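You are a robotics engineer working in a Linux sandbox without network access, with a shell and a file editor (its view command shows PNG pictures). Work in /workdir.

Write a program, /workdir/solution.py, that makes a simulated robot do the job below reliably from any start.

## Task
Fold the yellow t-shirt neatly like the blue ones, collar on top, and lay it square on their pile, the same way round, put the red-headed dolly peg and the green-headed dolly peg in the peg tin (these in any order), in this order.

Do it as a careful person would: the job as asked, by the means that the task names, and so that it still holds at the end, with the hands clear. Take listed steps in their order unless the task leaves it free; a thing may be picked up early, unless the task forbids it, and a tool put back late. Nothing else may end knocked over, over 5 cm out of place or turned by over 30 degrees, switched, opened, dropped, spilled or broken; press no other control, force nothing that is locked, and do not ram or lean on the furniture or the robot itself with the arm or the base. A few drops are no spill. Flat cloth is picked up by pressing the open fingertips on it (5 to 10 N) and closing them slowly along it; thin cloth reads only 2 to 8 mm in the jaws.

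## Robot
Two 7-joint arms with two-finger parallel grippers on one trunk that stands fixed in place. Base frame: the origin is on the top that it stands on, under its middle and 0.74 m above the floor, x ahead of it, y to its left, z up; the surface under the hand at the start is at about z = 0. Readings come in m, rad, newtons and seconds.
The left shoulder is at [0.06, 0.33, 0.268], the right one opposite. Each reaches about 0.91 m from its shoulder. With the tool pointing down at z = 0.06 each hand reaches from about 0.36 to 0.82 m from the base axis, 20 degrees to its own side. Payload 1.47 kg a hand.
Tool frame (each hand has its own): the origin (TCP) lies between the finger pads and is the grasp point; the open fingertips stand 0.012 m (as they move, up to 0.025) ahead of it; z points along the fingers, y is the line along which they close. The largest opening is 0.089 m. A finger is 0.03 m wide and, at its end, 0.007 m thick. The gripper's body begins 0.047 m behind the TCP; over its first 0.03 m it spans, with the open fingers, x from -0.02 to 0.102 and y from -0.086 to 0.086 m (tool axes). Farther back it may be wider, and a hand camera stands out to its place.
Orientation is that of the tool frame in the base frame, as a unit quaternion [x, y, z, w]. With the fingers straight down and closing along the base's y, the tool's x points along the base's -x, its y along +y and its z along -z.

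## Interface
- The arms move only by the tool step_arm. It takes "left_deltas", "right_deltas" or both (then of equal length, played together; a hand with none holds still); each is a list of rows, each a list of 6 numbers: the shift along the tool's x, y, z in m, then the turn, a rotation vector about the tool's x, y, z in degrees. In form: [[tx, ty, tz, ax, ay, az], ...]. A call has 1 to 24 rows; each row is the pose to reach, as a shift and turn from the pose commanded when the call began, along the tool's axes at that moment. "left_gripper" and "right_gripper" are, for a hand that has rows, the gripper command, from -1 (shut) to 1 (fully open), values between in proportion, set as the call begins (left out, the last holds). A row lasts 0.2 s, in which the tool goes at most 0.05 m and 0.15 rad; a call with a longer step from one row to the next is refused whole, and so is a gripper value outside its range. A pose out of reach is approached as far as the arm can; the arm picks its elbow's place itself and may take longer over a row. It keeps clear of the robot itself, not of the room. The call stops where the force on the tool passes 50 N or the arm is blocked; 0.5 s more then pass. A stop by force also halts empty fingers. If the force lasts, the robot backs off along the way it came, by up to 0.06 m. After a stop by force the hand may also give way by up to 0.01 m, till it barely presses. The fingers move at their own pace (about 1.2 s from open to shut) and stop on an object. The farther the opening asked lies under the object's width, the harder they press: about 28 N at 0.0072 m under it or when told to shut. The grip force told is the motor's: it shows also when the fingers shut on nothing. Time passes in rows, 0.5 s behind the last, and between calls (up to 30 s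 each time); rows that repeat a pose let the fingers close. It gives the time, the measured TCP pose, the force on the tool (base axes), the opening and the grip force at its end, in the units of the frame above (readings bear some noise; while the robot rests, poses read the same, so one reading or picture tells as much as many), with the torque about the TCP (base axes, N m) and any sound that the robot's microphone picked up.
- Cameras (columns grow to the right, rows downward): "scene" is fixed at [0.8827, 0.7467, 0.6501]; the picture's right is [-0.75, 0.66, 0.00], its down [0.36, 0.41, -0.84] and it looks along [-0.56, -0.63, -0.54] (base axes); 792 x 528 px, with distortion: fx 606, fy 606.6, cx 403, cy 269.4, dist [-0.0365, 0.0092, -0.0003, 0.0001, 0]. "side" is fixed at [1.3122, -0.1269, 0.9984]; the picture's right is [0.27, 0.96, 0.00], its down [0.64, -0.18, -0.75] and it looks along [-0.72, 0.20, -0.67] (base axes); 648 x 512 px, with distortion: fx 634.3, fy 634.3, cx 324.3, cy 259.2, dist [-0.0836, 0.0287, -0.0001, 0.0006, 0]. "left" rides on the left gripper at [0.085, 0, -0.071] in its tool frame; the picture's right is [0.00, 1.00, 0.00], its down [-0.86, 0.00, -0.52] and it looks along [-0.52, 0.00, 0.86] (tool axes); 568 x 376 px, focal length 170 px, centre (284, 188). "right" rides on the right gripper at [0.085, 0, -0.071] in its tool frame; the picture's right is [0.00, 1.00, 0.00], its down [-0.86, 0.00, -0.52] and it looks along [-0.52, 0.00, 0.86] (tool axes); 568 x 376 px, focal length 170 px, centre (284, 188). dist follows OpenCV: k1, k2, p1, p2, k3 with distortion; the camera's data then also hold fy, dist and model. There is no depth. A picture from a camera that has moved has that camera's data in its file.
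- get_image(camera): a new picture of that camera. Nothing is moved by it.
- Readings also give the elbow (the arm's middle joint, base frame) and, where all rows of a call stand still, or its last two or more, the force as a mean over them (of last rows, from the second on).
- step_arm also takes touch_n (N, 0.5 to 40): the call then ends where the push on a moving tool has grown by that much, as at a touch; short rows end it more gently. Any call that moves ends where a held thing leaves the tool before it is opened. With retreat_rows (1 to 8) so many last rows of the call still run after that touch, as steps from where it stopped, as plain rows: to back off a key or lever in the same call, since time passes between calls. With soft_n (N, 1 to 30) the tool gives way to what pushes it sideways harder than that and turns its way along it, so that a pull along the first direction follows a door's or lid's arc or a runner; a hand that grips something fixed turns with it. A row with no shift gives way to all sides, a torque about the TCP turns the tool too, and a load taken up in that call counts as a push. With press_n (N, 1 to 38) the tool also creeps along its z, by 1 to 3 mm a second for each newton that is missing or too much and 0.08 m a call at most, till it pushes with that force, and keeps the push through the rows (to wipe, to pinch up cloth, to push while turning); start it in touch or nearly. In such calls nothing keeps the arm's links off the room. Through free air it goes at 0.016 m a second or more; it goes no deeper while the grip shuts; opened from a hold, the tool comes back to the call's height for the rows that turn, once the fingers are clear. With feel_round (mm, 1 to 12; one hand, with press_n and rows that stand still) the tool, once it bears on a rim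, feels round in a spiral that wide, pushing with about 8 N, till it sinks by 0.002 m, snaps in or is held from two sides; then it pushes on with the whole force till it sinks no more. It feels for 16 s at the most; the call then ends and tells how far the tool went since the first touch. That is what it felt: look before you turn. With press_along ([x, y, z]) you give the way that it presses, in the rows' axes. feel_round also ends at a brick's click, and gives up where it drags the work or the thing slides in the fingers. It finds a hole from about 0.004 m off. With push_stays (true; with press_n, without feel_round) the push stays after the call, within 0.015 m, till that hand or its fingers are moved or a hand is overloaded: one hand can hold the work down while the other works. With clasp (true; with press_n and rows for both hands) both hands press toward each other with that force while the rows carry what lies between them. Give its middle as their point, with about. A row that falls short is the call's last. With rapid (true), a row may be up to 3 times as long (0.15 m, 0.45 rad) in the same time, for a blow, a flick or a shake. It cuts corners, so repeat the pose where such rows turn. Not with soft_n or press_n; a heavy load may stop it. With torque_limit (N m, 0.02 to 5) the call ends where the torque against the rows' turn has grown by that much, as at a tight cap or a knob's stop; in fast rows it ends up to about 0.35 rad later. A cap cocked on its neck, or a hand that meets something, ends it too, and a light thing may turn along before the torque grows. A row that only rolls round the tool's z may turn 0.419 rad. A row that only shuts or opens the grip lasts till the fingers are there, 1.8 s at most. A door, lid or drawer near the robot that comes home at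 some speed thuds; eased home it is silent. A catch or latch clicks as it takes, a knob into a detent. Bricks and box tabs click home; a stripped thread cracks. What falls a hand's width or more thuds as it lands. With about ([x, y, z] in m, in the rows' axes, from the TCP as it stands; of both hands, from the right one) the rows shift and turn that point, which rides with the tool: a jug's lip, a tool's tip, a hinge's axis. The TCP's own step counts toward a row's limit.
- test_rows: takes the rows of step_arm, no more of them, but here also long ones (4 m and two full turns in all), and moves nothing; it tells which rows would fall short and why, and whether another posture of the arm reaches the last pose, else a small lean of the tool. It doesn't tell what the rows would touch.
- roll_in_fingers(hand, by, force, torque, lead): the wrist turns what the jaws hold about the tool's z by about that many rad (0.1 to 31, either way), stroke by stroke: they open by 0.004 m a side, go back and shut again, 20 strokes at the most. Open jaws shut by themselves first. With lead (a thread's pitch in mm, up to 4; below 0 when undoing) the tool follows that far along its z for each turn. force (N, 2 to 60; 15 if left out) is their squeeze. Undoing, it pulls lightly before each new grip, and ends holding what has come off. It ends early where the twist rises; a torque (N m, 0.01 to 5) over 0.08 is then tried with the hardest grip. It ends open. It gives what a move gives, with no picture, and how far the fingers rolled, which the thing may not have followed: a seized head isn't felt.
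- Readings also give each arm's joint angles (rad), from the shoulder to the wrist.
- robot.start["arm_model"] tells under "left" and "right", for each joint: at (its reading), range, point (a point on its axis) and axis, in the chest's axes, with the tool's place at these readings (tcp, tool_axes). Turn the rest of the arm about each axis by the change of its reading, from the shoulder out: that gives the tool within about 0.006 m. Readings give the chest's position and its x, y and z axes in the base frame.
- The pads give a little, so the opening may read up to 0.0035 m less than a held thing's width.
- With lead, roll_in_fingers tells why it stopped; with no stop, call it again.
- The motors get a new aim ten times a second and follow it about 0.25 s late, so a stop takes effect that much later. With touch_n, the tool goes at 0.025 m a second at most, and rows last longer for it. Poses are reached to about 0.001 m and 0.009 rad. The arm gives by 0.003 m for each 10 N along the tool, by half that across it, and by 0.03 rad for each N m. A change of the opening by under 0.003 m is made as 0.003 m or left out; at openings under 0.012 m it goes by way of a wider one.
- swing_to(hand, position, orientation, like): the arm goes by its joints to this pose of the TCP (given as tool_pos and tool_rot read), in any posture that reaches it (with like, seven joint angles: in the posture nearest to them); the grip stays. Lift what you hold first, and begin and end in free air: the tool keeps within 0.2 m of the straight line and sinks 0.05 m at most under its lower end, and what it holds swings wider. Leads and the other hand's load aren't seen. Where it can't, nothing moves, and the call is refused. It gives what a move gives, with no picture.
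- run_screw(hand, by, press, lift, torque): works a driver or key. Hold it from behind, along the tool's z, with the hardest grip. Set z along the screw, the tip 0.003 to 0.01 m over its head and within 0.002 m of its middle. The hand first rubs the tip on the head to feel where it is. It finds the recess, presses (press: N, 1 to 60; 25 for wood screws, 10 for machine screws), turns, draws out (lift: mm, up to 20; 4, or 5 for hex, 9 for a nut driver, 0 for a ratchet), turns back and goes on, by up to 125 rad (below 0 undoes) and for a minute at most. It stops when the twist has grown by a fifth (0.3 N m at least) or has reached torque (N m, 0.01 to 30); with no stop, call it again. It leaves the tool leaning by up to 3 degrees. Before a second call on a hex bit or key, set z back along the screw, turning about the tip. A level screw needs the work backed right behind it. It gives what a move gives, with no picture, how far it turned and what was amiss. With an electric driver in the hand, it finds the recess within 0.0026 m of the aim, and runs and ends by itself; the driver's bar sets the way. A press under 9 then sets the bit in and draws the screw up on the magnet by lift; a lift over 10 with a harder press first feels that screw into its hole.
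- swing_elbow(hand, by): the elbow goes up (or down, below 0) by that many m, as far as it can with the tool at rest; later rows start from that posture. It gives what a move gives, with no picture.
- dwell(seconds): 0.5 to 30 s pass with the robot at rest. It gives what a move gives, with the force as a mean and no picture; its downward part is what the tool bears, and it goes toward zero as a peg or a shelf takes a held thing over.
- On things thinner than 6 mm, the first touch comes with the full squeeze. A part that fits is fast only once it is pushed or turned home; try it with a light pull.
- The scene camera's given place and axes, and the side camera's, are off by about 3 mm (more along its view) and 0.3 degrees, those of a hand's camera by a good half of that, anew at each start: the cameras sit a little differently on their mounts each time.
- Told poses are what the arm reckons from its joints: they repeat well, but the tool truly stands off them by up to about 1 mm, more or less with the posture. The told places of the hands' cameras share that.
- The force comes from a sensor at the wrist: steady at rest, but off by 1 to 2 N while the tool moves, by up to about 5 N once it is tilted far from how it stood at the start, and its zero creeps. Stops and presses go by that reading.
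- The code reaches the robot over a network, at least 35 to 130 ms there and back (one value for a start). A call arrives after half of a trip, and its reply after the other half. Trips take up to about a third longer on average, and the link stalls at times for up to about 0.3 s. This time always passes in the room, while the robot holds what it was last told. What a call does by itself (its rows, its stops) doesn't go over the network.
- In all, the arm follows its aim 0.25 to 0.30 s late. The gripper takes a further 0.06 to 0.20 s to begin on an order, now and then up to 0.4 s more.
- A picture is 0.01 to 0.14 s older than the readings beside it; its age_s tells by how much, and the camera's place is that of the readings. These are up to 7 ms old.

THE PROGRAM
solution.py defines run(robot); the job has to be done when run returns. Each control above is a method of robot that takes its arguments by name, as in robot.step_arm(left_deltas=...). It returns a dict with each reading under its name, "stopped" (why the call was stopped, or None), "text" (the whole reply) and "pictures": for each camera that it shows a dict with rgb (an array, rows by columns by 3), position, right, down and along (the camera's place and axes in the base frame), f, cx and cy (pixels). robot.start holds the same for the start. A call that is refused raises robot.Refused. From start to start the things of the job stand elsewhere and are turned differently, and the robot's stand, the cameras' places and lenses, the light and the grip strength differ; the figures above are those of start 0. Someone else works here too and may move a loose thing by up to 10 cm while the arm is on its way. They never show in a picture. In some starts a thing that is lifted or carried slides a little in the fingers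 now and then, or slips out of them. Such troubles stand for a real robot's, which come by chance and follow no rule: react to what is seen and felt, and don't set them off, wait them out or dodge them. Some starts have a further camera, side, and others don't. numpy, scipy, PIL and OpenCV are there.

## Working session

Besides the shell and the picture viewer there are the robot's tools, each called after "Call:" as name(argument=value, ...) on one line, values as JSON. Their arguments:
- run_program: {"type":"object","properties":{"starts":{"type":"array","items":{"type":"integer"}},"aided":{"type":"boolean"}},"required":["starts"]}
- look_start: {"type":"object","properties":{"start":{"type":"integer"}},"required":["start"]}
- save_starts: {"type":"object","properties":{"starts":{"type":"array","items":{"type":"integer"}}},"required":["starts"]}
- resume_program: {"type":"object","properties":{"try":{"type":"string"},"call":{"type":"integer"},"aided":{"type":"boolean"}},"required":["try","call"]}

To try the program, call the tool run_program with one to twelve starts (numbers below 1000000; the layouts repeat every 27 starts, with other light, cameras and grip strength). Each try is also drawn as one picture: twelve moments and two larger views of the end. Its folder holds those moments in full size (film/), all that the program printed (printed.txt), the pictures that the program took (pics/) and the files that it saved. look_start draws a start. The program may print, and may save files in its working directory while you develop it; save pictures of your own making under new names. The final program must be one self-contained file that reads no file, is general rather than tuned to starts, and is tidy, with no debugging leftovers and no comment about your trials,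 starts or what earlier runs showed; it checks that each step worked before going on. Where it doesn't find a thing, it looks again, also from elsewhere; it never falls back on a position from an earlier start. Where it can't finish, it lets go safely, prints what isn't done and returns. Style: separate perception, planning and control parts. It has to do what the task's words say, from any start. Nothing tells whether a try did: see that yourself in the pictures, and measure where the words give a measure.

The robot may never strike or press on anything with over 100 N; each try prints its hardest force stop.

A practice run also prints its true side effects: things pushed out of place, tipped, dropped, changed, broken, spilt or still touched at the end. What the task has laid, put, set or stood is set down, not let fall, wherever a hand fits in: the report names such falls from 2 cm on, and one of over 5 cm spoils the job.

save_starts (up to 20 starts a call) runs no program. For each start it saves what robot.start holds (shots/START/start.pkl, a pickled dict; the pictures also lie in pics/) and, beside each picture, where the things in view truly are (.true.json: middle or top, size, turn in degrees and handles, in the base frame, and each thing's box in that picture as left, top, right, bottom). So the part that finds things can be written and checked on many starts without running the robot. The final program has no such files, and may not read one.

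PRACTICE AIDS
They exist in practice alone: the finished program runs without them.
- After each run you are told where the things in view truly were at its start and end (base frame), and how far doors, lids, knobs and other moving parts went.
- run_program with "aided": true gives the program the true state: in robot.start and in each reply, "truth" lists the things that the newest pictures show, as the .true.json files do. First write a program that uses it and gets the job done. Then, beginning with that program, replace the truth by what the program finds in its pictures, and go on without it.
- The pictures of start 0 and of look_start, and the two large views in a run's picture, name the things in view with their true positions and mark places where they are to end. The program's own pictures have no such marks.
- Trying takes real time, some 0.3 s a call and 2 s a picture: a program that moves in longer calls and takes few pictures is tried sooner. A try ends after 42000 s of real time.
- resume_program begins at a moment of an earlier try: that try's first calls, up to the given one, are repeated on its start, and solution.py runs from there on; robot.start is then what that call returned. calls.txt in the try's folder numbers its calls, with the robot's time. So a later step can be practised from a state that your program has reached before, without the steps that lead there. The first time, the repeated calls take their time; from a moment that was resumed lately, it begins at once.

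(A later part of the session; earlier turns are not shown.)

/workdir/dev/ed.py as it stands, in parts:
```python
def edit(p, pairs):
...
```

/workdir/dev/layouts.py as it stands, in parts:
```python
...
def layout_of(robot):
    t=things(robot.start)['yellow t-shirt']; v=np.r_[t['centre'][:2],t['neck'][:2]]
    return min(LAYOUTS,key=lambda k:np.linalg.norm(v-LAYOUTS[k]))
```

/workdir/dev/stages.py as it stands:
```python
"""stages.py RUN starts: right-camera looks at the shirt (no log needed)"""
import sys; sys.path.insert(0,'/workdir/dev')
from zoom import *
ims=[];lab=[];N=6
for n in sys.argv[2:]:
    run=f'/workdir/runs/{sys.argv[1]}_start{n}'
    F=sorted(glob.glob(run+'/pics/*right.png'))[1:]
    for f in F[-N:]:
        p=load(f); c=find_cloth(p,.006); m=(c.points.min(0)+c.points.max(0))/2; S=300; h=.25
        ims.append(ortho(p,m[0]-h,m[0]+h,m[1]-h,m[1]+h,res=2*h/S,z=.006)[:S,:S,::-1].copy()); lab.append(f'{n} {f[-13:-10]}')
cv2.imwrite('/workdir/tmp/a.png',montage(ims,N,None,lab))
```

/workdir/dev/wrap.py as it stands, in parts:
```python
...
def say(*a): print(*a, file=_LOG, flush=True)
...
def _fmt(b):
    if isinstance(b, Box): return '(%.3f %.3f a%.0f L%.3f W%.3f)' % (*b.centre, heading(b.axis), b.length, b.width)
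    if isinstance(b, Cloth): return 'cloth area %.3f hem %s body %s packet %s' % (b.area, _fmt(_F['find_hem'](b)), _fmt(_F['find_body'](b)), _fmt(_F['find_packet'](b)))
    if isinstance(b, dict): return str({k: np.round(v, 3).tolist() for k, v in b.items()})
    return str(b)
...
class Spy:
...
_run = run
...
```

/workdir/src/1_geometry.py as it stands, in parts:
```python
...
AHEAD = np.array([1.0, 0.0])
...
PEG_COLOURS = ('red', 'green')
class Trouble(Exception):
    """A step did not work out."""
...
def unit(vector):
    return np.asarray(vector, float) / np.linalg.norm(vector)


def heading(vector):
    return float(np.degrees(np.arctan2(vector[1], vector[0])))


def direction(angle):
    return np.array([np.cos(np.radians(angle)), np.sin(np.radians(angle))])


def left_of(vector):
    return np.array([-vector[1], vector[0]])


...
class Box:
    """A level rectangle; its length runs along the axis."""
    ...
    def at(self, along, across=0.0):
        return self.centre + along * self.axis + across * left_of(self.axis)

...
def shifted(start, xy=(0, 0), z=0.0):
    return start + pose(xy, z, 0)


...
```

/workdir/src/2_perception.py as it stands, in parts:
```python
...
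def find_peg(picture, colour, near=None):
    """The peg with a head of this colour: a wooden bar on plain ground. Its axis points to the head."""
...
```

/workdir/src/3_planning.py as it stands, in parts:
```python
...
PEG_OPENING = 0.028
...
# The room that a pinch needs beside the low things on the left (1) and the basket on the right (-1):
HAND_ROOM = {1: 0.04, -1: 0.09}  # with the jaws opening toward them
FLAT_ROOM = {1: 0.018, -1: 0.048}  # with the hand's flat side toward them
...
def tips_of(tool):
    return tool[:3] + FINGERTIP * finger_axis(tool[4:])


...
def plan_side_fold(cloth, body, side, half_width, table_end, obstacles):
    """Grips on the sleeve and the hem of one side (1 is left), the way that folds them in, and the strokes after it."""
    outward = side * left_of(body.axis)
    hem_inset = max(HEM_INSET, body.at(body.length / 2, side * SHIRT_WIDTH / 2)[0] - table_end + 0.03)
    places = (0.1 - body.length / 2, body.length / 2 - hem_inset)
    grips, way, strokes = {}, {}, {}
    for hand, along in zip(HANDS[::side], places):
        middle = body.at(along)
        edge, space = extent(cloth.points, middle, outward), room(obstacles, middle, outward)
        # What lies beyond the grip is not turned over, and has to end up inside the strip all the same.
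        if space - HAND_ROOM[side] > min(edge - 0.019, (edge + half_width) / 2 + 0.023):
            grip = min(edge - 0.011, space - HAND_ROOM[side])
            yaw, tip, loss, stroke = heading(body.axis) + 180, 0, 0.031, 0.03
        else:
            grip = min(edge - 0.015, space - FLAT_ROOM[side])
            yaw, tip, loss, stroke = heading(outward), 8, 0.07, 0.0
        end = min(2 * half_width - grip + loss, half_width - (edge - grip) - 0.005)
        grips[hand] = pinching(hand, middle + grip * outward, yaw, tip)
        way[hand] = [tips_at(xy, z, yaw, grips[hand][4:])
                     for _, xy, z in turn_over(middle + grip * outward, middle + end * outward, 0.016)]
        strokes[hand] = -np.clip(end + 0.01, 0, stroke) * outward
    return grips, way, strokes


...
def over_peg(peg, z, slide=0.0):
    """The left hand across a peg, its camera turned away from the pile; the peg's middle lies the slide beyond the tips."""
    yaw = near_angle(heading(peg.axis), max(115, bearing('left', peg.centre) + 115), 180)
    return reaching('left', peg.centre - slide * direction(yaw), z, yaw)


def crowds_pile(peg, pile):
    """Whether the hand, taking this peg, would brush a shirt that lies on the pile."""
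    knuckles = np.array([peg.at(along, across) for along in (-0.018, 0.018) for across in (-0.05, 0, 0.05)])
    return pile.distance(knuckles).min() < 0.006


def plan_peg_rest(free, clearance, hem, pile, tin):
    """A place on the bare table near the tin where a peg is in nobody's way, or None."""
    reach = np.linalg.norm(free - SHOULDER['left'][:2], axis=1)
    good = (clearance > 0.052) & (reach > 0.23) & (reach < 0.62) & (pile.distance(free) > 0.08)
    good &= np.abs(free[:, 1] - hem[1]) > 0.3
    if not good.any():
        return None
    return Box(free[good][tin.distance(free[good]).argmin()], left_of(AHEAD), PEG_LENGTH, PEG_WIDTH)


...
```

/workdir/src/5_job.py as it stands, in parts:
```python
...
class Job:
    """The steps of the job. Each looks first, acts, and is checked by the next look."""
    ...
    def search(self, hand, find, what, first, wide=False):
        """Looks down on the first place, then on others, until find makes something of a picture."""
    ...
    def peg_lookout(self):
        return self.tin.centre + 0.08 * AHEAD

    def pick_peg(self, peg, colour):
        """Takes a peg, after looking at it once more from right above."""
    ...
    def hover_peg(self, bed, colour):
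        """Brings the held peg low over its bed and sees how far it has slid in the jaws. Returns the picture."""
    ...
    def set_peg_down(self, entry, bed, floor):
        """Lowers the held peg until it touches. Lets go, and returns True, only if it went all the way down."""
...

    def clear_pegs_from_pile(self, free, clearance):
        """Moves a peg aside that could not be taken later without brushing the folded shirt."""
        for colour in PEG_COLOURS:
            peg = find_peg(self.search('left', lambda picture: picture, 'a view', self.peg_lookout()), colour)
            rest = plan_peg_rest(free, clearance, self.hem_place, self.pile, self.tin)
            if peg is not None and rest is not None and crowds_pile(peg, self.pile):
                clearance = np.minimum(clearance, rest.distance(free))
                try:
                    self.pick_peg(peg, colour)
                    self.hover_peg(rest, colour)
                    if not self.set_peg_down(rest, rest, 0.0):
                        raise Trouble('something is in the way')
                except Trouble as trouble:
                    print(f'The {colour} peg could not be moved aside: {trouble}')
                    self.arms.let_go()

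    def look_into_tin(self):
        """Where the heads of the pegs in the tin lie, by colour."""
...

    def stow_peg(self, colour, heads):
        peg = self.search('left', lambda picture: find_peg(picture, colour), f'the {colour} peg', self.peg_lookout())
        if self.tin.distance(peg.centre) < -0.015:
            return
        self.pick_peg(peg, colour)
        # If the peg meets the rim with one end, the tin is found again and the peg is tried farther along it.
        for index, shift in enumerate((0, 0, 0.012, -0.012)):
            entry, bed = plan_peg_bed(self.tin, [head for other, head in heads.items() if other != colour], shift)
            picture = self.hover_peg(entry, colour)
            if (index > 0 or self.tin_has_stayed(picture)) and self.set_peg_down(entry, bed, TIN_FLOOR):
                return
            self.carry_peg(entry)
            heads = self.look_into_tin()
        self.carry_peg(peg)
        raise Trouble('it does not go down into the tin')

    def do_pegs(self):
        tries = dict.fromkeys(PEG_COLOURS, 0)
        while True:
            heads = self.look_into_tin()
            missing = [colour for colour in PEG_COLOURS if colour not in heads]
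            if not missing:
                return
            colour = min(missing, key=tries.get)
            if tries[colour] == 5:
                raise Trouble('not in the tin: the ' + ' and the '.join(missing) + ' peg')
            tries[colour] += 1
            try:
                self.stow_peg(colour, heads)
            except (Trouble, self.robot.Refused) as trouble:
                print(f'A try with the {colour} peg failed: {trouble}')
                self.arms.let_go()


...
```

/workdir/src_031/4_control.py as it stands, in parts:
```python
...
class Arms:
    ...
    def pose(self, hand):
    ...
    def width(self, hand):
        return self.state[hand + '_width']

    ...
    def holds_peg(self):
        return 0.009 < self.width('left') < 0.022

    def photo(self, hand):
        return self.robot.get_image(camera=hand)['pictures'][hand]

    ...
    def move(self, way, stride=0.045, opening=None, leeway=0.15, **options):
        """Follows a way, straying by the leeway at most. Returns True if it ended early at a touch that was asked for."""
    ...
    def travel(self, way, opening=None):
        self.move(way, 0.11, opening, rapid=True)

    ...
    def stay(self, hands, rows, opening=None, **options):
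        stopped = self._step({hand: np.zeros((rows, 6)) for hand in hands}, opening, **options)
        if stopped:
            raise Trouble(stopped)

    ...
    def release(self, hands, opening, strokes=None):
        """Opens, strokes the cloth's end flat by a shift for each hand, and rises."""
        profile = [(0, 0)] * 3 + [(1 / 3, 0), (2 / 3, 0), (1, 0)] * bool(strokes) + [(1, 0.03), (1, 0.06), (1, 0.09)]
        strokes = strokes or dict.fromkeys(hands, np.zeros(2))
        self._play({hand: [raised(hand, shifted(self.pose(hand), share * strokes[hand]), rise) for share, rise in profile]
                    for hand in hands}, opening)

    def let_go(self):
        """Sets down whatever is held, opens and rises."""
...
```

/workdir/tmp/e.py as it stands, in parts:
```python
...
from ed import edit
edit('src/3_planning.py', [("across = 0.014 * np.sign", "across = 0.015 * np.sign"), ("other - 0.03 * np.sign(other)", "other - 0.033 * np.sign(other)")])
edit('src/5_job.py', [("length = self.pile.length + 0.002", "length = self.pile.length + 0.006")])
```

View /workdir/tmp/a.png

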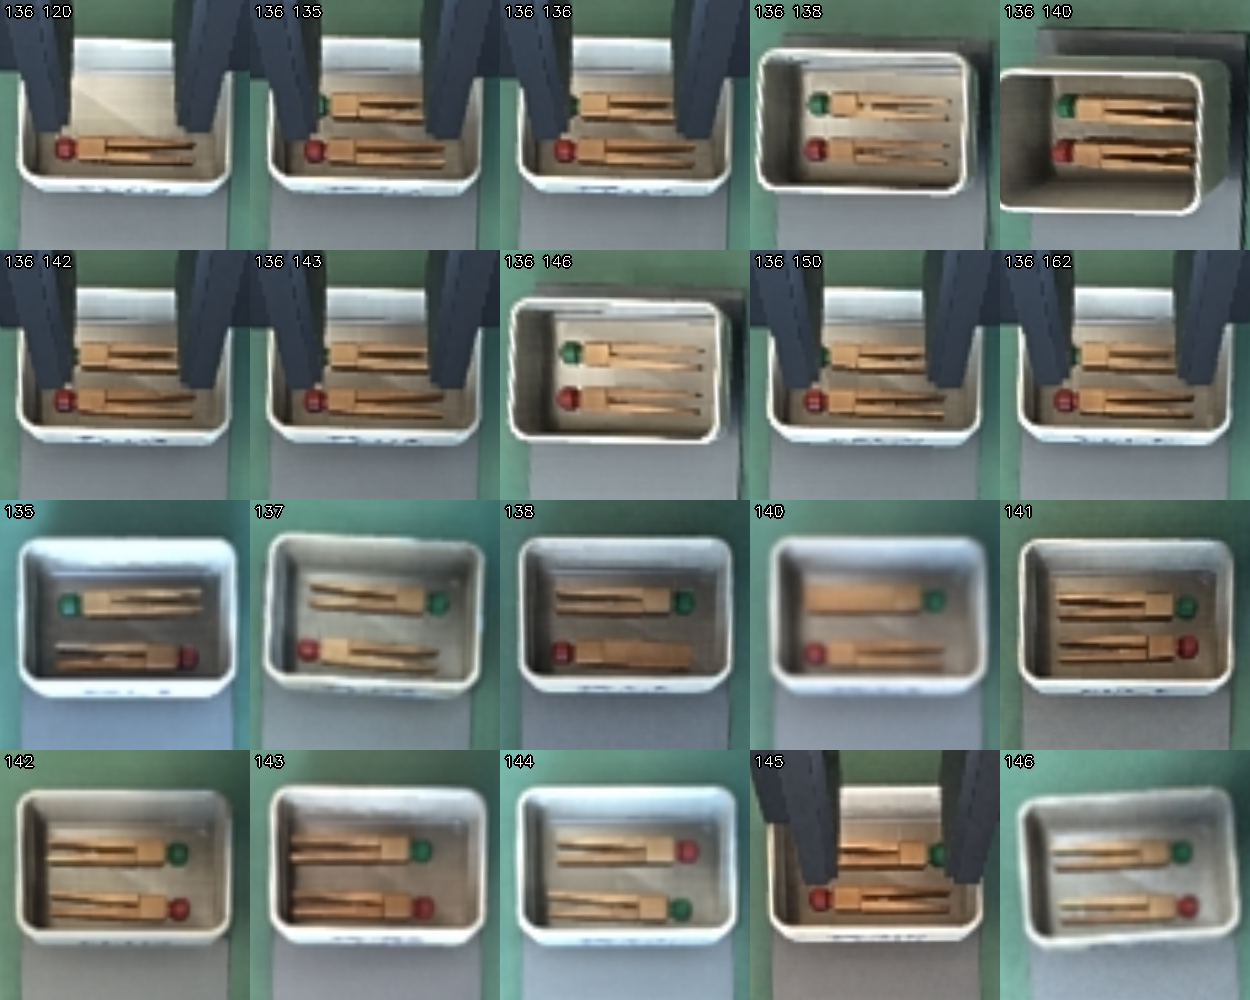

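```bash
cd /workdir && cp -r src src_033 && cat > tmp/e1.py <<'EOF'
import sys; sys.path.insert(0,'dev')
from ed import edit
edit('src/4_control.py', [("        return 0.009 < self.width('left') < 0.022\n", "        return 0.009 < self.width('left') < 0.023 and self.state['left_gripper_force'] > 5\n")])
edit('src/3_planning.py', [("HAND_ROOM = {1: 0.04, -1: 0.09}", "HAND_ROOM = {1: 0.04, -1: 0.076}"),
("""            yaw, tip, loss, stroke = heading(body.axis) + 180, 0, 0.031, 0.03
""","""            yaw, tip, loss, inset, stroke = heading(body.axis) + 180, 0, 0.031, 0.005, 0.03
"""),
("""            yaw, tip, loss, stroke = heading(outward), 8, 0.07, 0.0
""","""            yaw, tip, loss, inset, stroke = heading(outward), 8, 0.07, 0.022, 0.0
"""),
("half_width - (edge - grip) - 0.005)", "half_width - (edge - grip) - inset)"),
(('def crowds_pile(', 'def plan_peg_rest('), '''def round_pile(pile):
    """Where the fingers cannot go down without the knuckles brushing a shirt that lies on the pile."""
    return Box(pile.centre, pile.axis, pile.length + 0.04, pile.width + 0.04)


def finger_room(peg, things):
    """The room that the open fingers have on both sides of a peg; negative if they would land on one of the things."""
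    fingers = np.array([peg.at(along, across) for along in (-0.016, 0, 0.016) for across in (-0.03, -0.016, 0.016, 0.03)])
    return min(thing.distance(fingers).min() for thing in things)


def plan_peg_draw(peg, things, table_end):
    """For a peg that is hemmed in: a press on its open side, and the shift that draws it clear. Else None."""
    def moved(shift):
        return Box(peg.centre + shift, peg.axis, peg.length, peg.width)

    def gaps(shift):
        spine = np.linspace(peg.at(-peg.length / 2), peg.at(peg.length / 2), 7) + shift
        return np.array([thing.distance(spine).min() for thing in things])

    def is_open(shift):
        return (peg.centre[0] + shift[0] < max(peg.centre[0], table_end - 0.06)
                and all((gaps(share * shift) > np.minimum(gaps(0), 0.012) - 0.002).all() for share in (0.25, 0.5, 0.75, 1)))

    if finger_room(peg, things) > 0:
        return None
    for distance in (0.02, 0.035, 0.05, 0.07):
        shifts = filter(is_open, distance * direction(np.arange(0, 360, 15)).T)
        shift = max(shifts, key=lambda shift: finger_room(moved(shift), things), default=None)
        if shift is not None and finger_room(moved(shift), things) > 0.012:
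            sides = [peg.at(0, across) for across in (-0.008, 0.008)]
            open_side = max(sides, key=lambda xy: min(thing.distance(xy) for thing in things))
            return Box(open_side, left_of(peg.axis), 0, 0), shift
    return None


''')])
edit('src/5_job.py', [("crowds_pile(peg, self.pile)", "finger_room(peg, [round_pile(self.pile)]) < 0.006"),
("""    def clear_pegs_from_pile(""", '''    def draw_peg(self, press, shift):
        """Lays both fingertips lightly on a peg and slides it."""
        arms = self.arms
        arms.travel({'left': over_peg(press, 0.11)}, PEG_OPENING)
        arms.move({'left': [over_peg(press, 0.05), over_peg(press, 0.01)]}, touch_n=2.5)
        if not 0.012 < tips_of(arms.pose('left'))[2] < 0.032:
            raise Trouble('the fingertips did not come to rest on it')
        arms.stay(['left'], 3, press_n=2.5)
        arms.move({'left': shifted(arms.pose('left'), shift)}, 0.005, press_n=2.5)
        arms.release(['left'], PEG_OPENING)

    def clear_pegs_from_pile('''),
(("    def stow_peg(", "        self.pick_peg(peg, colour)\n        # If"), '''    def find_peg_among_things(self, picture, colour):
        """A peg and the things that may be in the fingers' way, or None."""
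        pegs = {other: find_peg(picture, other) for other in PEG_COLOURS}
        peg = pegs.pop(colour)
        return peg and (peg, [self.tin, round_pile(self.pile), *filter(None, pegs.values())])

    def stow_peg(self, colour, heads, may_draw):
        peg, things = self.search('left', lambda picture: self.find_peg_among_things(picture, colour),
                                  f'the {colour} peg', self.peg_lookout())
        if self.tin.distance(peg.centre) < -0.015:
            return
        draw = may_draw and plan_peg_draw(peg, things, self.table_end)
        if draw:
            return self.draw_peg(*draw)
'''),
("tries[colour] == 5", "tries[colour] == 8"),
("self.stow_peg(colour, heads)", "self.stow_peg(colour, heads, may_draw=tries[colour] not in (4, 7, 8))")])
EOF
python3 tmp/e1.py && cat > dev/a_crowd.py <<'EOF'
def _prologue(self):
    """draws a peg up against the tin, the pile or the other peg"""
    L = _L[0]; self.look_into_tin()
    pic = self.arms.photo('left'); pegs = {c: find_peg(pic, c) for c in PEG_COLOURS}
    mode = _MODE[L % len(_MODE)]
    c = min(pegs, key=lambda c: self.tin.distance(pegs[c].centre)); o = [k for k in pegs if k != c][0]
    if mode == 'tin':
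        bed = Box(self.tin.centre + 0.078 * AHEAD, self.tin.axis, .09, .016); shift = -0.027 * AHEAD
    elif mode == 'end':
        bed = Box(self.tin.centre + [0, -0.10], left_of(self.tin.axis), .09, .016); shift = np.array([0, 0.028])
    elif mode == 'pile':
        bed = Box(np.array([self.tin.centre[0] + 0.11, self.pile.at(0, -0.16)[1]]), self.pile.axis, .09, .016); shift = np.array([0, 0.04]); c, o = o, c
    else:
        side = np.sign(left_of(pegs[o].axis) @ (np.array([self.tin.centre[0] + .11, self.tin.centre[1]]) - pegs[o].centre))
        bed = Box(pegs[o].at(0, side * 0.045), pegs[o].axis, .09, .016); shift = -side * 0.027 * left_of(pegs[o].axis)
    say('MODE', mode, c, _fmt(bed), shift)
    for _ in range(3):
        try:
            self.pick_peg(self.search('left', lambda p: find_peg(p, c), 'peg', self.peg_lookout()), c); self.hover_peg(bed, c)
            if not self.set_peg_down(bed, bed, 0.002): raise Trouble('way')
            break
        except Trouble as t:
            say('prologue', t); self.arms.let_go()
    peg = self.search('left', lambda p: find_peg(p, c), 'peg', self.peg_lookout())
    self.draw_peg(Box(peg.centre - 0.008 * unit(shift), left_of(peg.axis), 0, 0), shift)
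    say('PROLOGUE DONE')
    return True
_MODE = ['tin', 'end', 'pile', 'peg']; _L = [0]
Job.do_shirt = _prologue
_ppd = plan_peg_draw
def plan_peg_draw(peg, things, te):
    r = _ppd(peg, things, te); say('   plan_peg_draw room %.3f' % finger_room(peg, things), r and (_fmt(r[0]), r[1].round(3))); return r
def run(robot):
    _L[0] = layout_of(robot); say('layout', _L[0])
    _run(Spy(robot))
EOF
python3 dev/build.py dev/a_crowd.py; sed -n '/def find_peg_among/,$p' src/5_job.py | head -60
```

```text
    def find_peg_among_things(self, picture, colour):
        """A peg and the things that may be in the fingers' way, or None."""
        pegs = {other: find_peg(picture, other) for other in PEG_COLOURS}
        peg = pegs.pop(colour)
        return peg and (peg, [self.tin, round_pile(self.pile), *filter(None, pegs.values())])

    def stow_peg(self, colour, heads, may_draw):
        peg, things = self.search('left', lambda picture: self.find_peg_among_things(picture, colour),
                                  f'the {colour} peg', self.peg_lookout())
        if self.tin.distance(peg.centre) < -0.015:
            return
        draw = may_draw and plan_peg_draw(peg, things, self.table_end)
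        if draw:
            return self.draw_peg(*draw)
        self.pick_peg(peg, colour)
        # If the peg meets the rim with one end, the tin is found again and the peg is tried farther along it.
        for index, shift in enumerate((0, 0, 0.012, -0.012)):
            entry, bed = plan_peg_bed(self.tin, [head for other, head in heads.items() if other != colour], shift)
            picture = self.hover_peg(entry, colour)
            if (index > 0 or self.tin_has_stayed(picture)) and self.set_peg_down(entry, bed, TIN_FLOOR):
                return
            self.carry_peg(entry)
            heads = self.look_into_tin()
        self.carry_peg(peg)
        raise Trouble('it does not go down into the tin')

    def do_pegs(self):
        tries = dict.fromkeys(PEG_COLOURS, 0)
        while True:
            heads = self.look_into_tin()
            missing = [colour for colour in PEG_COLOURS if colour not in heads]
            if not missing:
                return
            colour = min(missing, key=tries.get)
            if tries[colour] == 8:
                raise Trouble('not in the tin: the ' + ' and the '.join(missing) + ' peg')
            tries[colour] += 1
            try:
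                self.stow_peg(colour, heads, may_draw=tries[colour] not in (4, 7, 8))
            except (Trouble, self.robot.Refused) as trouble:
                print(f'A try with the {colour} peg failed: {trouble}')
                self.arms.let_go()


def run(robot):
    job = Job(robot)
    undone = 'the yellow shirt is not folded on the pile, and the pegs are not in the tin'
    try:
        job.clear_pegs_from_pile(*job.survey())
        is_square = job.do_shirt()
        undone = 'the pegs are not both in the tin'
        job.do_pegs()
    except (Trouble, robot.Refused, ValueError) as trouble:
        print(f'Not done: {undone} ({trouble}).')
        try:
            job.arms.let_go()
        except (Trouble, robot.Refused) as trouble:
            print(f'The hands could not be cleared: {trouble}')
    else:
        print('Done: the yellow shirt lies folded on the pile, and both pegs are in the tin.' if is_square else
```

Call:
run_program(starts=[112,116,120,117,113,114,118,115], aided=true)

```text
start 112: the program ran to its end; ended at 109 s after 68 calls; force stops 1, the hardest at 50 N; side effects: none; picture: runs/034_start112/film.png
truly, at the start (base frame, m): yellow t-shirt middle [0.345, -0.257, 0.032], its own corners (two of the hem, then the upper outer ends) [[0.357, -0.178, 0.001], [0.349, -0.251, 0.001], [0.237, -0.284, 0.001], [0.432, -0.219, 0.001]], the middle of its top edge [0.304, -0.334, 0.005], 21% lying open; red-headed dolly peg middle [0.548, 0.221, 0.016], turned 79.0 degrees; peg tin top [0.444, 0.193, 0.012], turned 91.0 degrees; green-headed dolly peg middle [0.605, 0.111, 0.008], turned 14.0 degrees; peg tin middle [0.444, 0.193, 0.031], turned 91.0 degrees; peg board middle [0.522, 0.195, 0.004], turned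 91.0 degrees; folded blue t-shirt middle [0.519, 0.41, 0.039], turned 91.0 degrees; folded blue t-shirt middle [0.52, 0.419, 0.018], turned 89.0 degrees; linen board middle [0.52, 0.415, 0.004], turned 90.0 degrees
truly, at the end (base frame, m): yellow t-shirt middle [0.345, -0.257, 0.032], its own corners (two of the hem, then the upper outer ends) [[0.357, -0.178, 0.001], [0.349, -0.251, 0.001], [0.237, -0.284, 0.001], [0.432, -0.219, 0.001]], the middle of its top edge [0.304, -0.334, 0.005], 21% lying open; red-headed dolly peg middle [0.418, 0.193, 0.02], turned 90.0 degrees; peg tin top [0.433, 0.193, 0.012], turned 90.0 degrees; green-headed dolly peg middle [0.449, 0.196, 0.02], turned -90.0 degrees; peg tin middle [0.433, 0.193, 0.031], turned 90.0 degrees; peg board middle [0.522, 0.195, 0.004], turned 92.0 degrees; folded blue t-shirt middle [0.519, 0.41, 0.039], turned 91.0 degrees; folded blue t-shirt middle [0.52, 0.419, 0.018], turned 89.0 degrees; linen board middle [0.52, 0.415, 0.004], turned 90.0 degrees; ironing basket middle [0.538, -0.481, 0.04], turned -164.0 degrees
Done: the yellow shirt lies folded on the pile, and both pegs are in the tin.

start 116: the program ran to its end; ended at 127 s after 78 calls; force stops 0; side effects: none; picture: runs/034_start116/film.png
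truly, at the start (base frame, m): yellow t-shirt middle [0.41, -0.223, 0.032], its own corners (two of the hem, then the upper outer ends) [[0.426, -0.145, 0.001], [0.415, -0.217, 0.001], [0.302, -0.246, 0.001], [0.499, -0.189, 0.001]], the middle of its top edge [0.367, -0.299, 0.005], 21% lying open; red-headed dolly peg middle [0.543, 0.188, 0.016], turned 95.0 degrees; peg tin top [0.445, 0.189, 0.012], turned 89.0 degrees; green-headed dolly peg middle [0.644, 0.207, 0.016], turned -160.0 degrees; peg tin middle [0.445, 0.189, 0.031], turned 89.0 degrees; peg board middle [0.523, 0.188, 0.004], turned 89.0 degrees; folded blue t-shirt middle [0.508, 0.411, 0.039], turned 91.0 degrees; folded blue t-shirt middle [0.509, 0.419, 0.018], turned 89.0 degrees; linen board middle [0.509, 0.416, 0.004], turned 90.0 degrees
truly, at the end (base frame, m): yellow t-shirt middle [0.41, -0.223, 0.032], its own corners (two of the hem, then the upper outer ends) [[0.426, -0.145, 0.001], [0.415, -0.217, 0.001], [0.302, -0.246, 0.001], [0.499, -0.189, 0.001]], the middle of its top edge [0.367, -0.299, 0.005], 21% lying open; red-headed dolly peg middle [0.468, 0.188, 0.02], turned 90.0 degrees; peg tin top [0.449, 0.189, 0.012], turned 90.0 degrees; green-headed dolly peg middle [0.435, 0.188, 0.02], turned 90.0 degrees; peg tin middle [0.449, 0.189, 0.031], turned 90.0 degrees; peg board middle [0.524, 0.188, 0.004], turned 89.0 degrees; folded blue t-shirt middle [0.508, 0.411, 0.039], turned 91.0 degrees; folded blue t-shirt middle [0.509, 0.419, 0.018], turned 89.0 degrees; linen board middle [0.509, 0.416, 0.004], turned 90.0 degrees; ironing basket middle [0.5, -0.508, 0.04], turned -178.0 degrees
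A try with the green peg failed: stopped in row 3 (left hand): the held thing left the tool; the commanded pose is now the measured one
Done: the yellow shirt lies folded on the pile, and both pegs are in the tin.

start 120: the program ran to its end; ended at 112 s after 68 calls; force stops 0; side effects: none; picture: runs/034_start120/film.png
truly, at the start (base frame, m): yellow t-shirt middle [0.425, -0.161, 0.032], its own corners (two of the hem, then the upper outer ends) [[0.39, -0.089, 0.001], [0.425, -0.153, 0.001], [0.352, -0.245, 0.001], [0.475, -0.08, 0.001]], the middle of its top edge [0.436, -0.247, 0.005], 21% lying open; red-headed dolly peg middle [0.54, 0.205, 0.016], turned 96.0 degrees; peg tin top [0.442, 0.205, 0.012], turned 90.0 degrees; green-headed dolly peg middle [0.641, 0.194, 0.016], turned -129.0 degrees; folded blue t-shirt middle [0.531, 0.405, 0.039], turned 93.0 degrees; folded blue t-shirt middle [0.53, 0.412, 0.018], turned 90.0 degrees
truly, at the end (base frame, m): yellow t-shirt middle [0.425, -0.161, 0.032], its own corners (two of the hem, then the upper outer ends) [[0.39, -0.089, 0.001], [0.425, -0.153, 0.001], [0.352, -0.245, 0.001], [0.475, -0.08, 0.001]], the middle of its top edge [0.436, -0.247, 0.005], 21% lying open; red-headed dolly peg middle [0.427, 0.207, 0.02], turned 91.0 degrees; peg tin top [0.44, 0.205, 0.012], turned 90.0 degrees; green-headed dolly peg middle [0.455, 0.204, 0.02], turned -89.0 degrees; peg tin middle [0.44, 0.205, 0.031], turned 90.0 degrees; peg board middle [0.52, 0.205, 0.004], turned 90.0 degrees; folded blue t-shirt middle [0.531, 0.405, 0.039], turned 93.0 degrees; folded blue t-shirt middle [0.53, 0.412, 0.018], turned 90.0 degrees; linen board middle [0.532, 0.41,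 0.004], turned 92.0 degrees; ironing basket middle [0.547, -0.486, 0.04], turned 177.0 degrees
Done: the yellow shirt lies folded on the pile, and both pegs are in the tin.

start 117: the program ran to its end; ended at 113 s after 68 calls; force stops 0; side effects: none; picture: runs/034_start117/film.png
truly, at the start (base frame, m): yellow t-shirt middle [0.257, -0.142, 0.032], its own corners (two of the hem, then the upper outer ends) [[0.277, -0.065, 0.001], [0.262, -0.137, 0.001], [0.147, -0.159, 0.001], [0.347, -0.114, 0.001]], the middle of its top edge [0.21, -0.216, 0.005], 21% lying open; red-headed dolly peg middle [0.406, 0.253, 0.016], turned 102.0 degrees; peg tin top [0.292, 0.255, 0.012], turned 90.0 degrees; green-headed dolly peg middle [0.484, 0.248, 0.016], turned 57.0 degrees; folded blue t-shirt middle [0.398, 0.449, 0.039], turned 90.0 degrees; folded blue t-shirt middle [0.399, 0.458, 0.018], turned 88.0 degrees; linen board middle [0.399, 0.453, 0.004], turned 89.0 degrees
truly, at the end (base frame, m): yellow t-shirt middle [0.257, -0.142, 0.032], its own corners (two of the hem, then the upper outer ends) [[0.277, -0.065, 0.001], [0.262, -0.137, 0.001], [0.147, -0.159, 0.001], [0.347, -0.114, 0.001]], the middle of its top edge [0.21, -0.216, 0.005], 21% lying open; red-headed dolly peg middle [0.278, 0.254, 0.02], turned 90.0 degrees; peg tin top [0.293, 0.255, 0.012], turned 90.0 degrees; green-headed dolly peg middle [0.312, 0.247, 0.02], turned 89.0 degrees; peg tin middle [0.293, 0.255, 0.031], turned 90.0 degrees; peg board middle [0.37, 0.255, 0.004], turned 90.0 degrees; folded blue t-shirt middle [0.398, 0.449, 0.039], turned 90.0 degrees; folded blue t-shirt middle [0.399, 0.458, 0.018], turned 88.0 degrees; ironing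 basket middle [0.343, -0.427, 0.04], turned -179.0 degrees; linen board middle [0.399, 0.453, 0.004], turned 89.0 degrees
Done: the yellow shirt lies folded on the pile, and both pegs are in the tin.

start 113: the program ran to its end; ended at 108 s after 68 calls; force stops 0; side effects: none; picture: runs/034_start113/film.png
truly, at the start (base frame, m): yellow t-shirt middle [0.242, -0.19, 0.032], its own corners (two of the hem, then the upper outer ends) [[0.264, -0.113, 0.001], [0.247, -0.184, 0.001], [0.132, -0.203, 0.001], [0.333, -0.164, 0.001]], the middle of its top edge [0.192, -0.261, 0.005], 21% lying open; red-headed dolly peg middle [0.438, 0.195, 0.016], turned -62.0 degrees; peg tin top [0.292, 0.255, 0.012], turned 90.0 degrees; green-headed dolly peg middle [0.409, 0.266, 0.016], turned -175.0 degrees; peg tin middle [0.292, 0.255, 0.031], turned 90.0 degrees; folded blue t-shirt middle [0.398, 0.452, 0.039], turned 93.0 degrees; peg board middle [0.37, 0.255, 0.004], turned 90.0 degrees; folded blue t-shirt middle [0.398, 0.459, 0.018], turned 90.0 degrees; linen board middle [0.399, 0.457, 0.004], turned 92.0 degrees
truly, at the end (base frame, m): yellow t-shirt middle [0.242, -0.19, 0.032], its own corners (two of the hem, then the upper outer ends) [[0.264, -0.113, 0.001], [0.247, -0.184, 0.001], [0.132, -0.203, 0.001], [0.333, -0.164, 0.001]], the middle of its top edge [0.192, -0.261, 0.005], 21% lying open; red-headed dolly peg middle [0.317, 0.26, 0.02], turned -91.0 degrees; peg tin top [0.298, 0.259, 0.012], turned 90.0 degrees; green-headed dolly peg middle [0.288, 0.265, 0.02], turned 90.0 degrees; peg tin middle [0.298, 0.259, 0.031], turned 90.0 degrees; peg board middle [0.371, 0.255, 0.004], turned 90.0 degrees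; folded blue t-shirt middle [0.398, 0.452, 0.039], turned 93.0 degrees; ironing basket middle [0.343, -0.408, 0.04], turned 174.0 degrees; folded blue t-shirt middle [0.398, 0.459, 0.018], turned 90.0 degrees; linen board middle [0.399, 0.457, 0.004], turned 92.0 degrees
Done: the yellow shirt lies folded on the pile, and both pegs are in the tin.

start 114: the program ran to its end; ended at 135 s after 84 calls; force stops 0; side effects: none; picture: runs/034_start114/film.png
truly, at the start (base frame, m): yellow t-shirt middle [0.284, -0.137, 0.032], its own corners (two of the hem, then the upper outer ends) [[0.294, -0.058, 0.001], [0.288, -0.131, 0.001], [0.177, -0.168, 0.001], [0.37, -0.097, 0.001]], the middle of its top edge [0.246, -0.216, 0.005], 21% lying open; red-headed dolly peg middle [0.4, 0.264, 0.016], turned 43.0 degrees; peg tin top [0.292, 0.255, 0.012], turned 90.0 degrees; green-headed dolly peg middle [0.496, 0.245, 0.016], turned 179.0 degrees; peg tin middle [0.292, 0.255, 0.031], turned 90.0 degrees; peg board middle [0.37, 0.255, 0.004], turned 90.0 degrees; folded blue t-shirt middle [0.363, 0.462, 0.039], turned 93.0 degrees; folded blue t-shirt middle [0.363, 0.469, 0.018], turned 90.0 degrees; linen board middle [0.364, 0.467, 0.004], turned 91.0 degrees
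truly, at the end (base frame, m): yellow t-shirt middle [0.284, -0.137, 0.032], its own corners (two of the hem, then the upper outer ends) [[0.294, -0.058, 0.001], [0.288, -0.131, 0.001], [0.177, -0.168, 0.001], [0.37, -0.097, 0.001]], the middle of its top edge [0.246, -0.216, 0.005], 21% lying open; red-headed dolly peg middle [0.311, 0.25, 0.02], turned 88.0 degrees; peg tin top [0.294, 0.252, 0.012], turned 89.0 degrees; green-headed dolly peg middle [0.282, 0.259, 0.02], turned 88.0 degrees; peg tin middle [0.294, 0.252, 0.031], turned 89.0 degrees; peg board middle [0.369, 0.25, 0.004], turned 89.0 degrees; folded blue t-shirt middle [0.363, 0.462, 0.039], turned 93.0 degrees; ironing basket middle [0.383, -0.406, 0.04], turned 177.0 degrees; folded blue t-shirt middle [0.363, 0.469, 0.018], turned 90.0 degrees; linen board middle [0.364, 0.467, 0.004], turned 91.0 degrees
Done: the yellow shirt lies folded on the pile, and both pegs are in the tin.

start 118: the program ran to its end; ended at 138 s after 84 calls; force stops 0; side effects: none; picture: runs/034_start118/film.png
truly, at the start (base frame, m): yellow t-shirt middle [0.297, -0.102, 0.032], its own corners (two of the hem, then the upper outer ends) [[0.313, -0.024, 0.001], [0.302, -0.096, 0.001], [0.189, -0.125, 0.001], [0.386, -0.068, 0.001]], the middle of its top edge [0.254, -0.178, 0.005], 21% lying open; red-headed dolly peg middle [0.428, 0.249, 0.016], turned -98.0 degrees; peg tin top [0.342, 0.305, 0.012], turned 90.0 degrees; green-headed dolly peg middle [0.561, 0.274, 0.014], turned 127.0 degrees; folded blue t-shirt middle [0.434, 0.512, 0.039], turned 88.0 degrees; folded blue t-shirt middle [0.435, 0.522, 0.018], turned 86.0 degrees; peg tin middle [0.342, 0.305, 0.031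], turned 90.0 degrees; linen board middle [0.435, 0.517, 0.004], turned 87.0 degrees; peg board middle [0.42, 0.305, 0.004], turned 90.0 degrees
truly, at the end (base frame, m): yellow t-shirt middle [0.297, -0.102, 0.032], its own corners (two of the hem, then the upper outer ends) [[0.313, -0.024, 0.001], [0.302, -0.096, 0.001], [0.189, -0.125, 0.001], [0.386, -0.068, 0.001]], the middle of its top edge [0.254, -0.178, 0.005], 21% lying open; red-headed dolly peg middle [0.355, 0.291, 0.02], turned -94.0 degrees; peg tin top [0.341, 0.297, 0.012], turned 87.0 degrees; green-headed dolly peg middle [0.327, 0.303, 0.02], turned 89.0 degrees; peg tin middle [0.341, 0.297, 0.031], turned 87.0 degrees; peg board middle [0.418, 0.292, 0.004], turned 87.0 degrees; ironing basket middle [0.409, -0.355, 0.04], turned 178.0 degrees; folded blue t-shirt middle [0.434, 0.512, 0.039], turned 88.0 degrees; folded blue t-shirt middle [0.435, 0.522, 0.018], turned 86.0 degrees; linen board middle [0.435, 0.517, 0.004], turned 87.0 degrees
Done: the yellow shirt lies folded on the pile, and both pegs are in the tin.

start 115: the program ran to its end; ended at 188 s after 118 calls; force stops 0; side effects: none; picture: runs/034_start115/film.png
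truly, at the start (base frame, m): yellow t-shirt middle [0.433, -0.224, 0.032], its own corners (two of the hem, then the upper outer ends) [[0.401, -0.151, 0.001], [0.434, -0.217, 0.001], [0.357, -0.306, 0.001], [0.486, -0.145, 0.001]], the middle of its top edge [0.441, -0.311, 0.005], 21% lying open; red-headed dolly peg middle [0.536, 0.162, 0.016], turned 115.0 degrees; peg tin top [0.442, 0.205, 0.012], turned 90.0 degrees; green-headed dolly peg middle [0.647, 0.122, 0.014], turned 92.0 degrees; peg tin middle [0.442, 0.205, 0.031], turned 90.0 degrees; peg board middle [0.52, 0.205, 0.004], turned 90.0 degrees; folded blue t-shirt middle [0.567, 0.405, 0.039], turned 94.0 degrees; folded blue t-shirt middle [0.565, 0.411, 0.018], turned 92.0 degrees; linen board middle [0.568, 0.41, 0.004], turned 93.0 degrees
truly, at the end (base frame, m): yellow t-shirt middle [0.433, -0.224, 0.032], its own corners (two of the hem, then the upper outer ends) [[0.401, -0.151, 0.001], [0.434, -0.217, 0.001], [0.357, -0.306, 0.001], [0.486, -0.145, 0.001]], the middle of its top edge [0.441, -0.311, 0.005], 21% lying open; red-headed dolly peg middle [0.465, 0.193, 0.02], turned 89.0 degrees; peg tin top [0.445, 0.205, 0.012], turned 92.0 degrees; green-headed dolly peg middle [0.432, 0.202, 0.02], turned 92.0 degrees; peg tin middle [0.445, 0.205, 0.031], turned 92.0 degrees; peg board middle [0.52, 0.207, 0.004], turned 91.0 degrees; folded blue t-shirt middle [0.567, 0.405, 0.039], turned 94.0 degrees; folded blue t-shirt middle [0.565, 0.411, 0.018], turned 92.0 degrees; linen board middle [0.568, 0.41, 0.004], turned 93.0 degrees; ironing basket middle [0.501, -0.476, 0.04], turned 178.0 degrees
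A try with the red peg failed: the fingers met something on the way down
A try with the green peg failed: the green peg cannot be found
A try with the red peg failed: the fingers met something on the way down
Done: the yellow shirt lies folded on the pile, and both pegs are in the tin.
```

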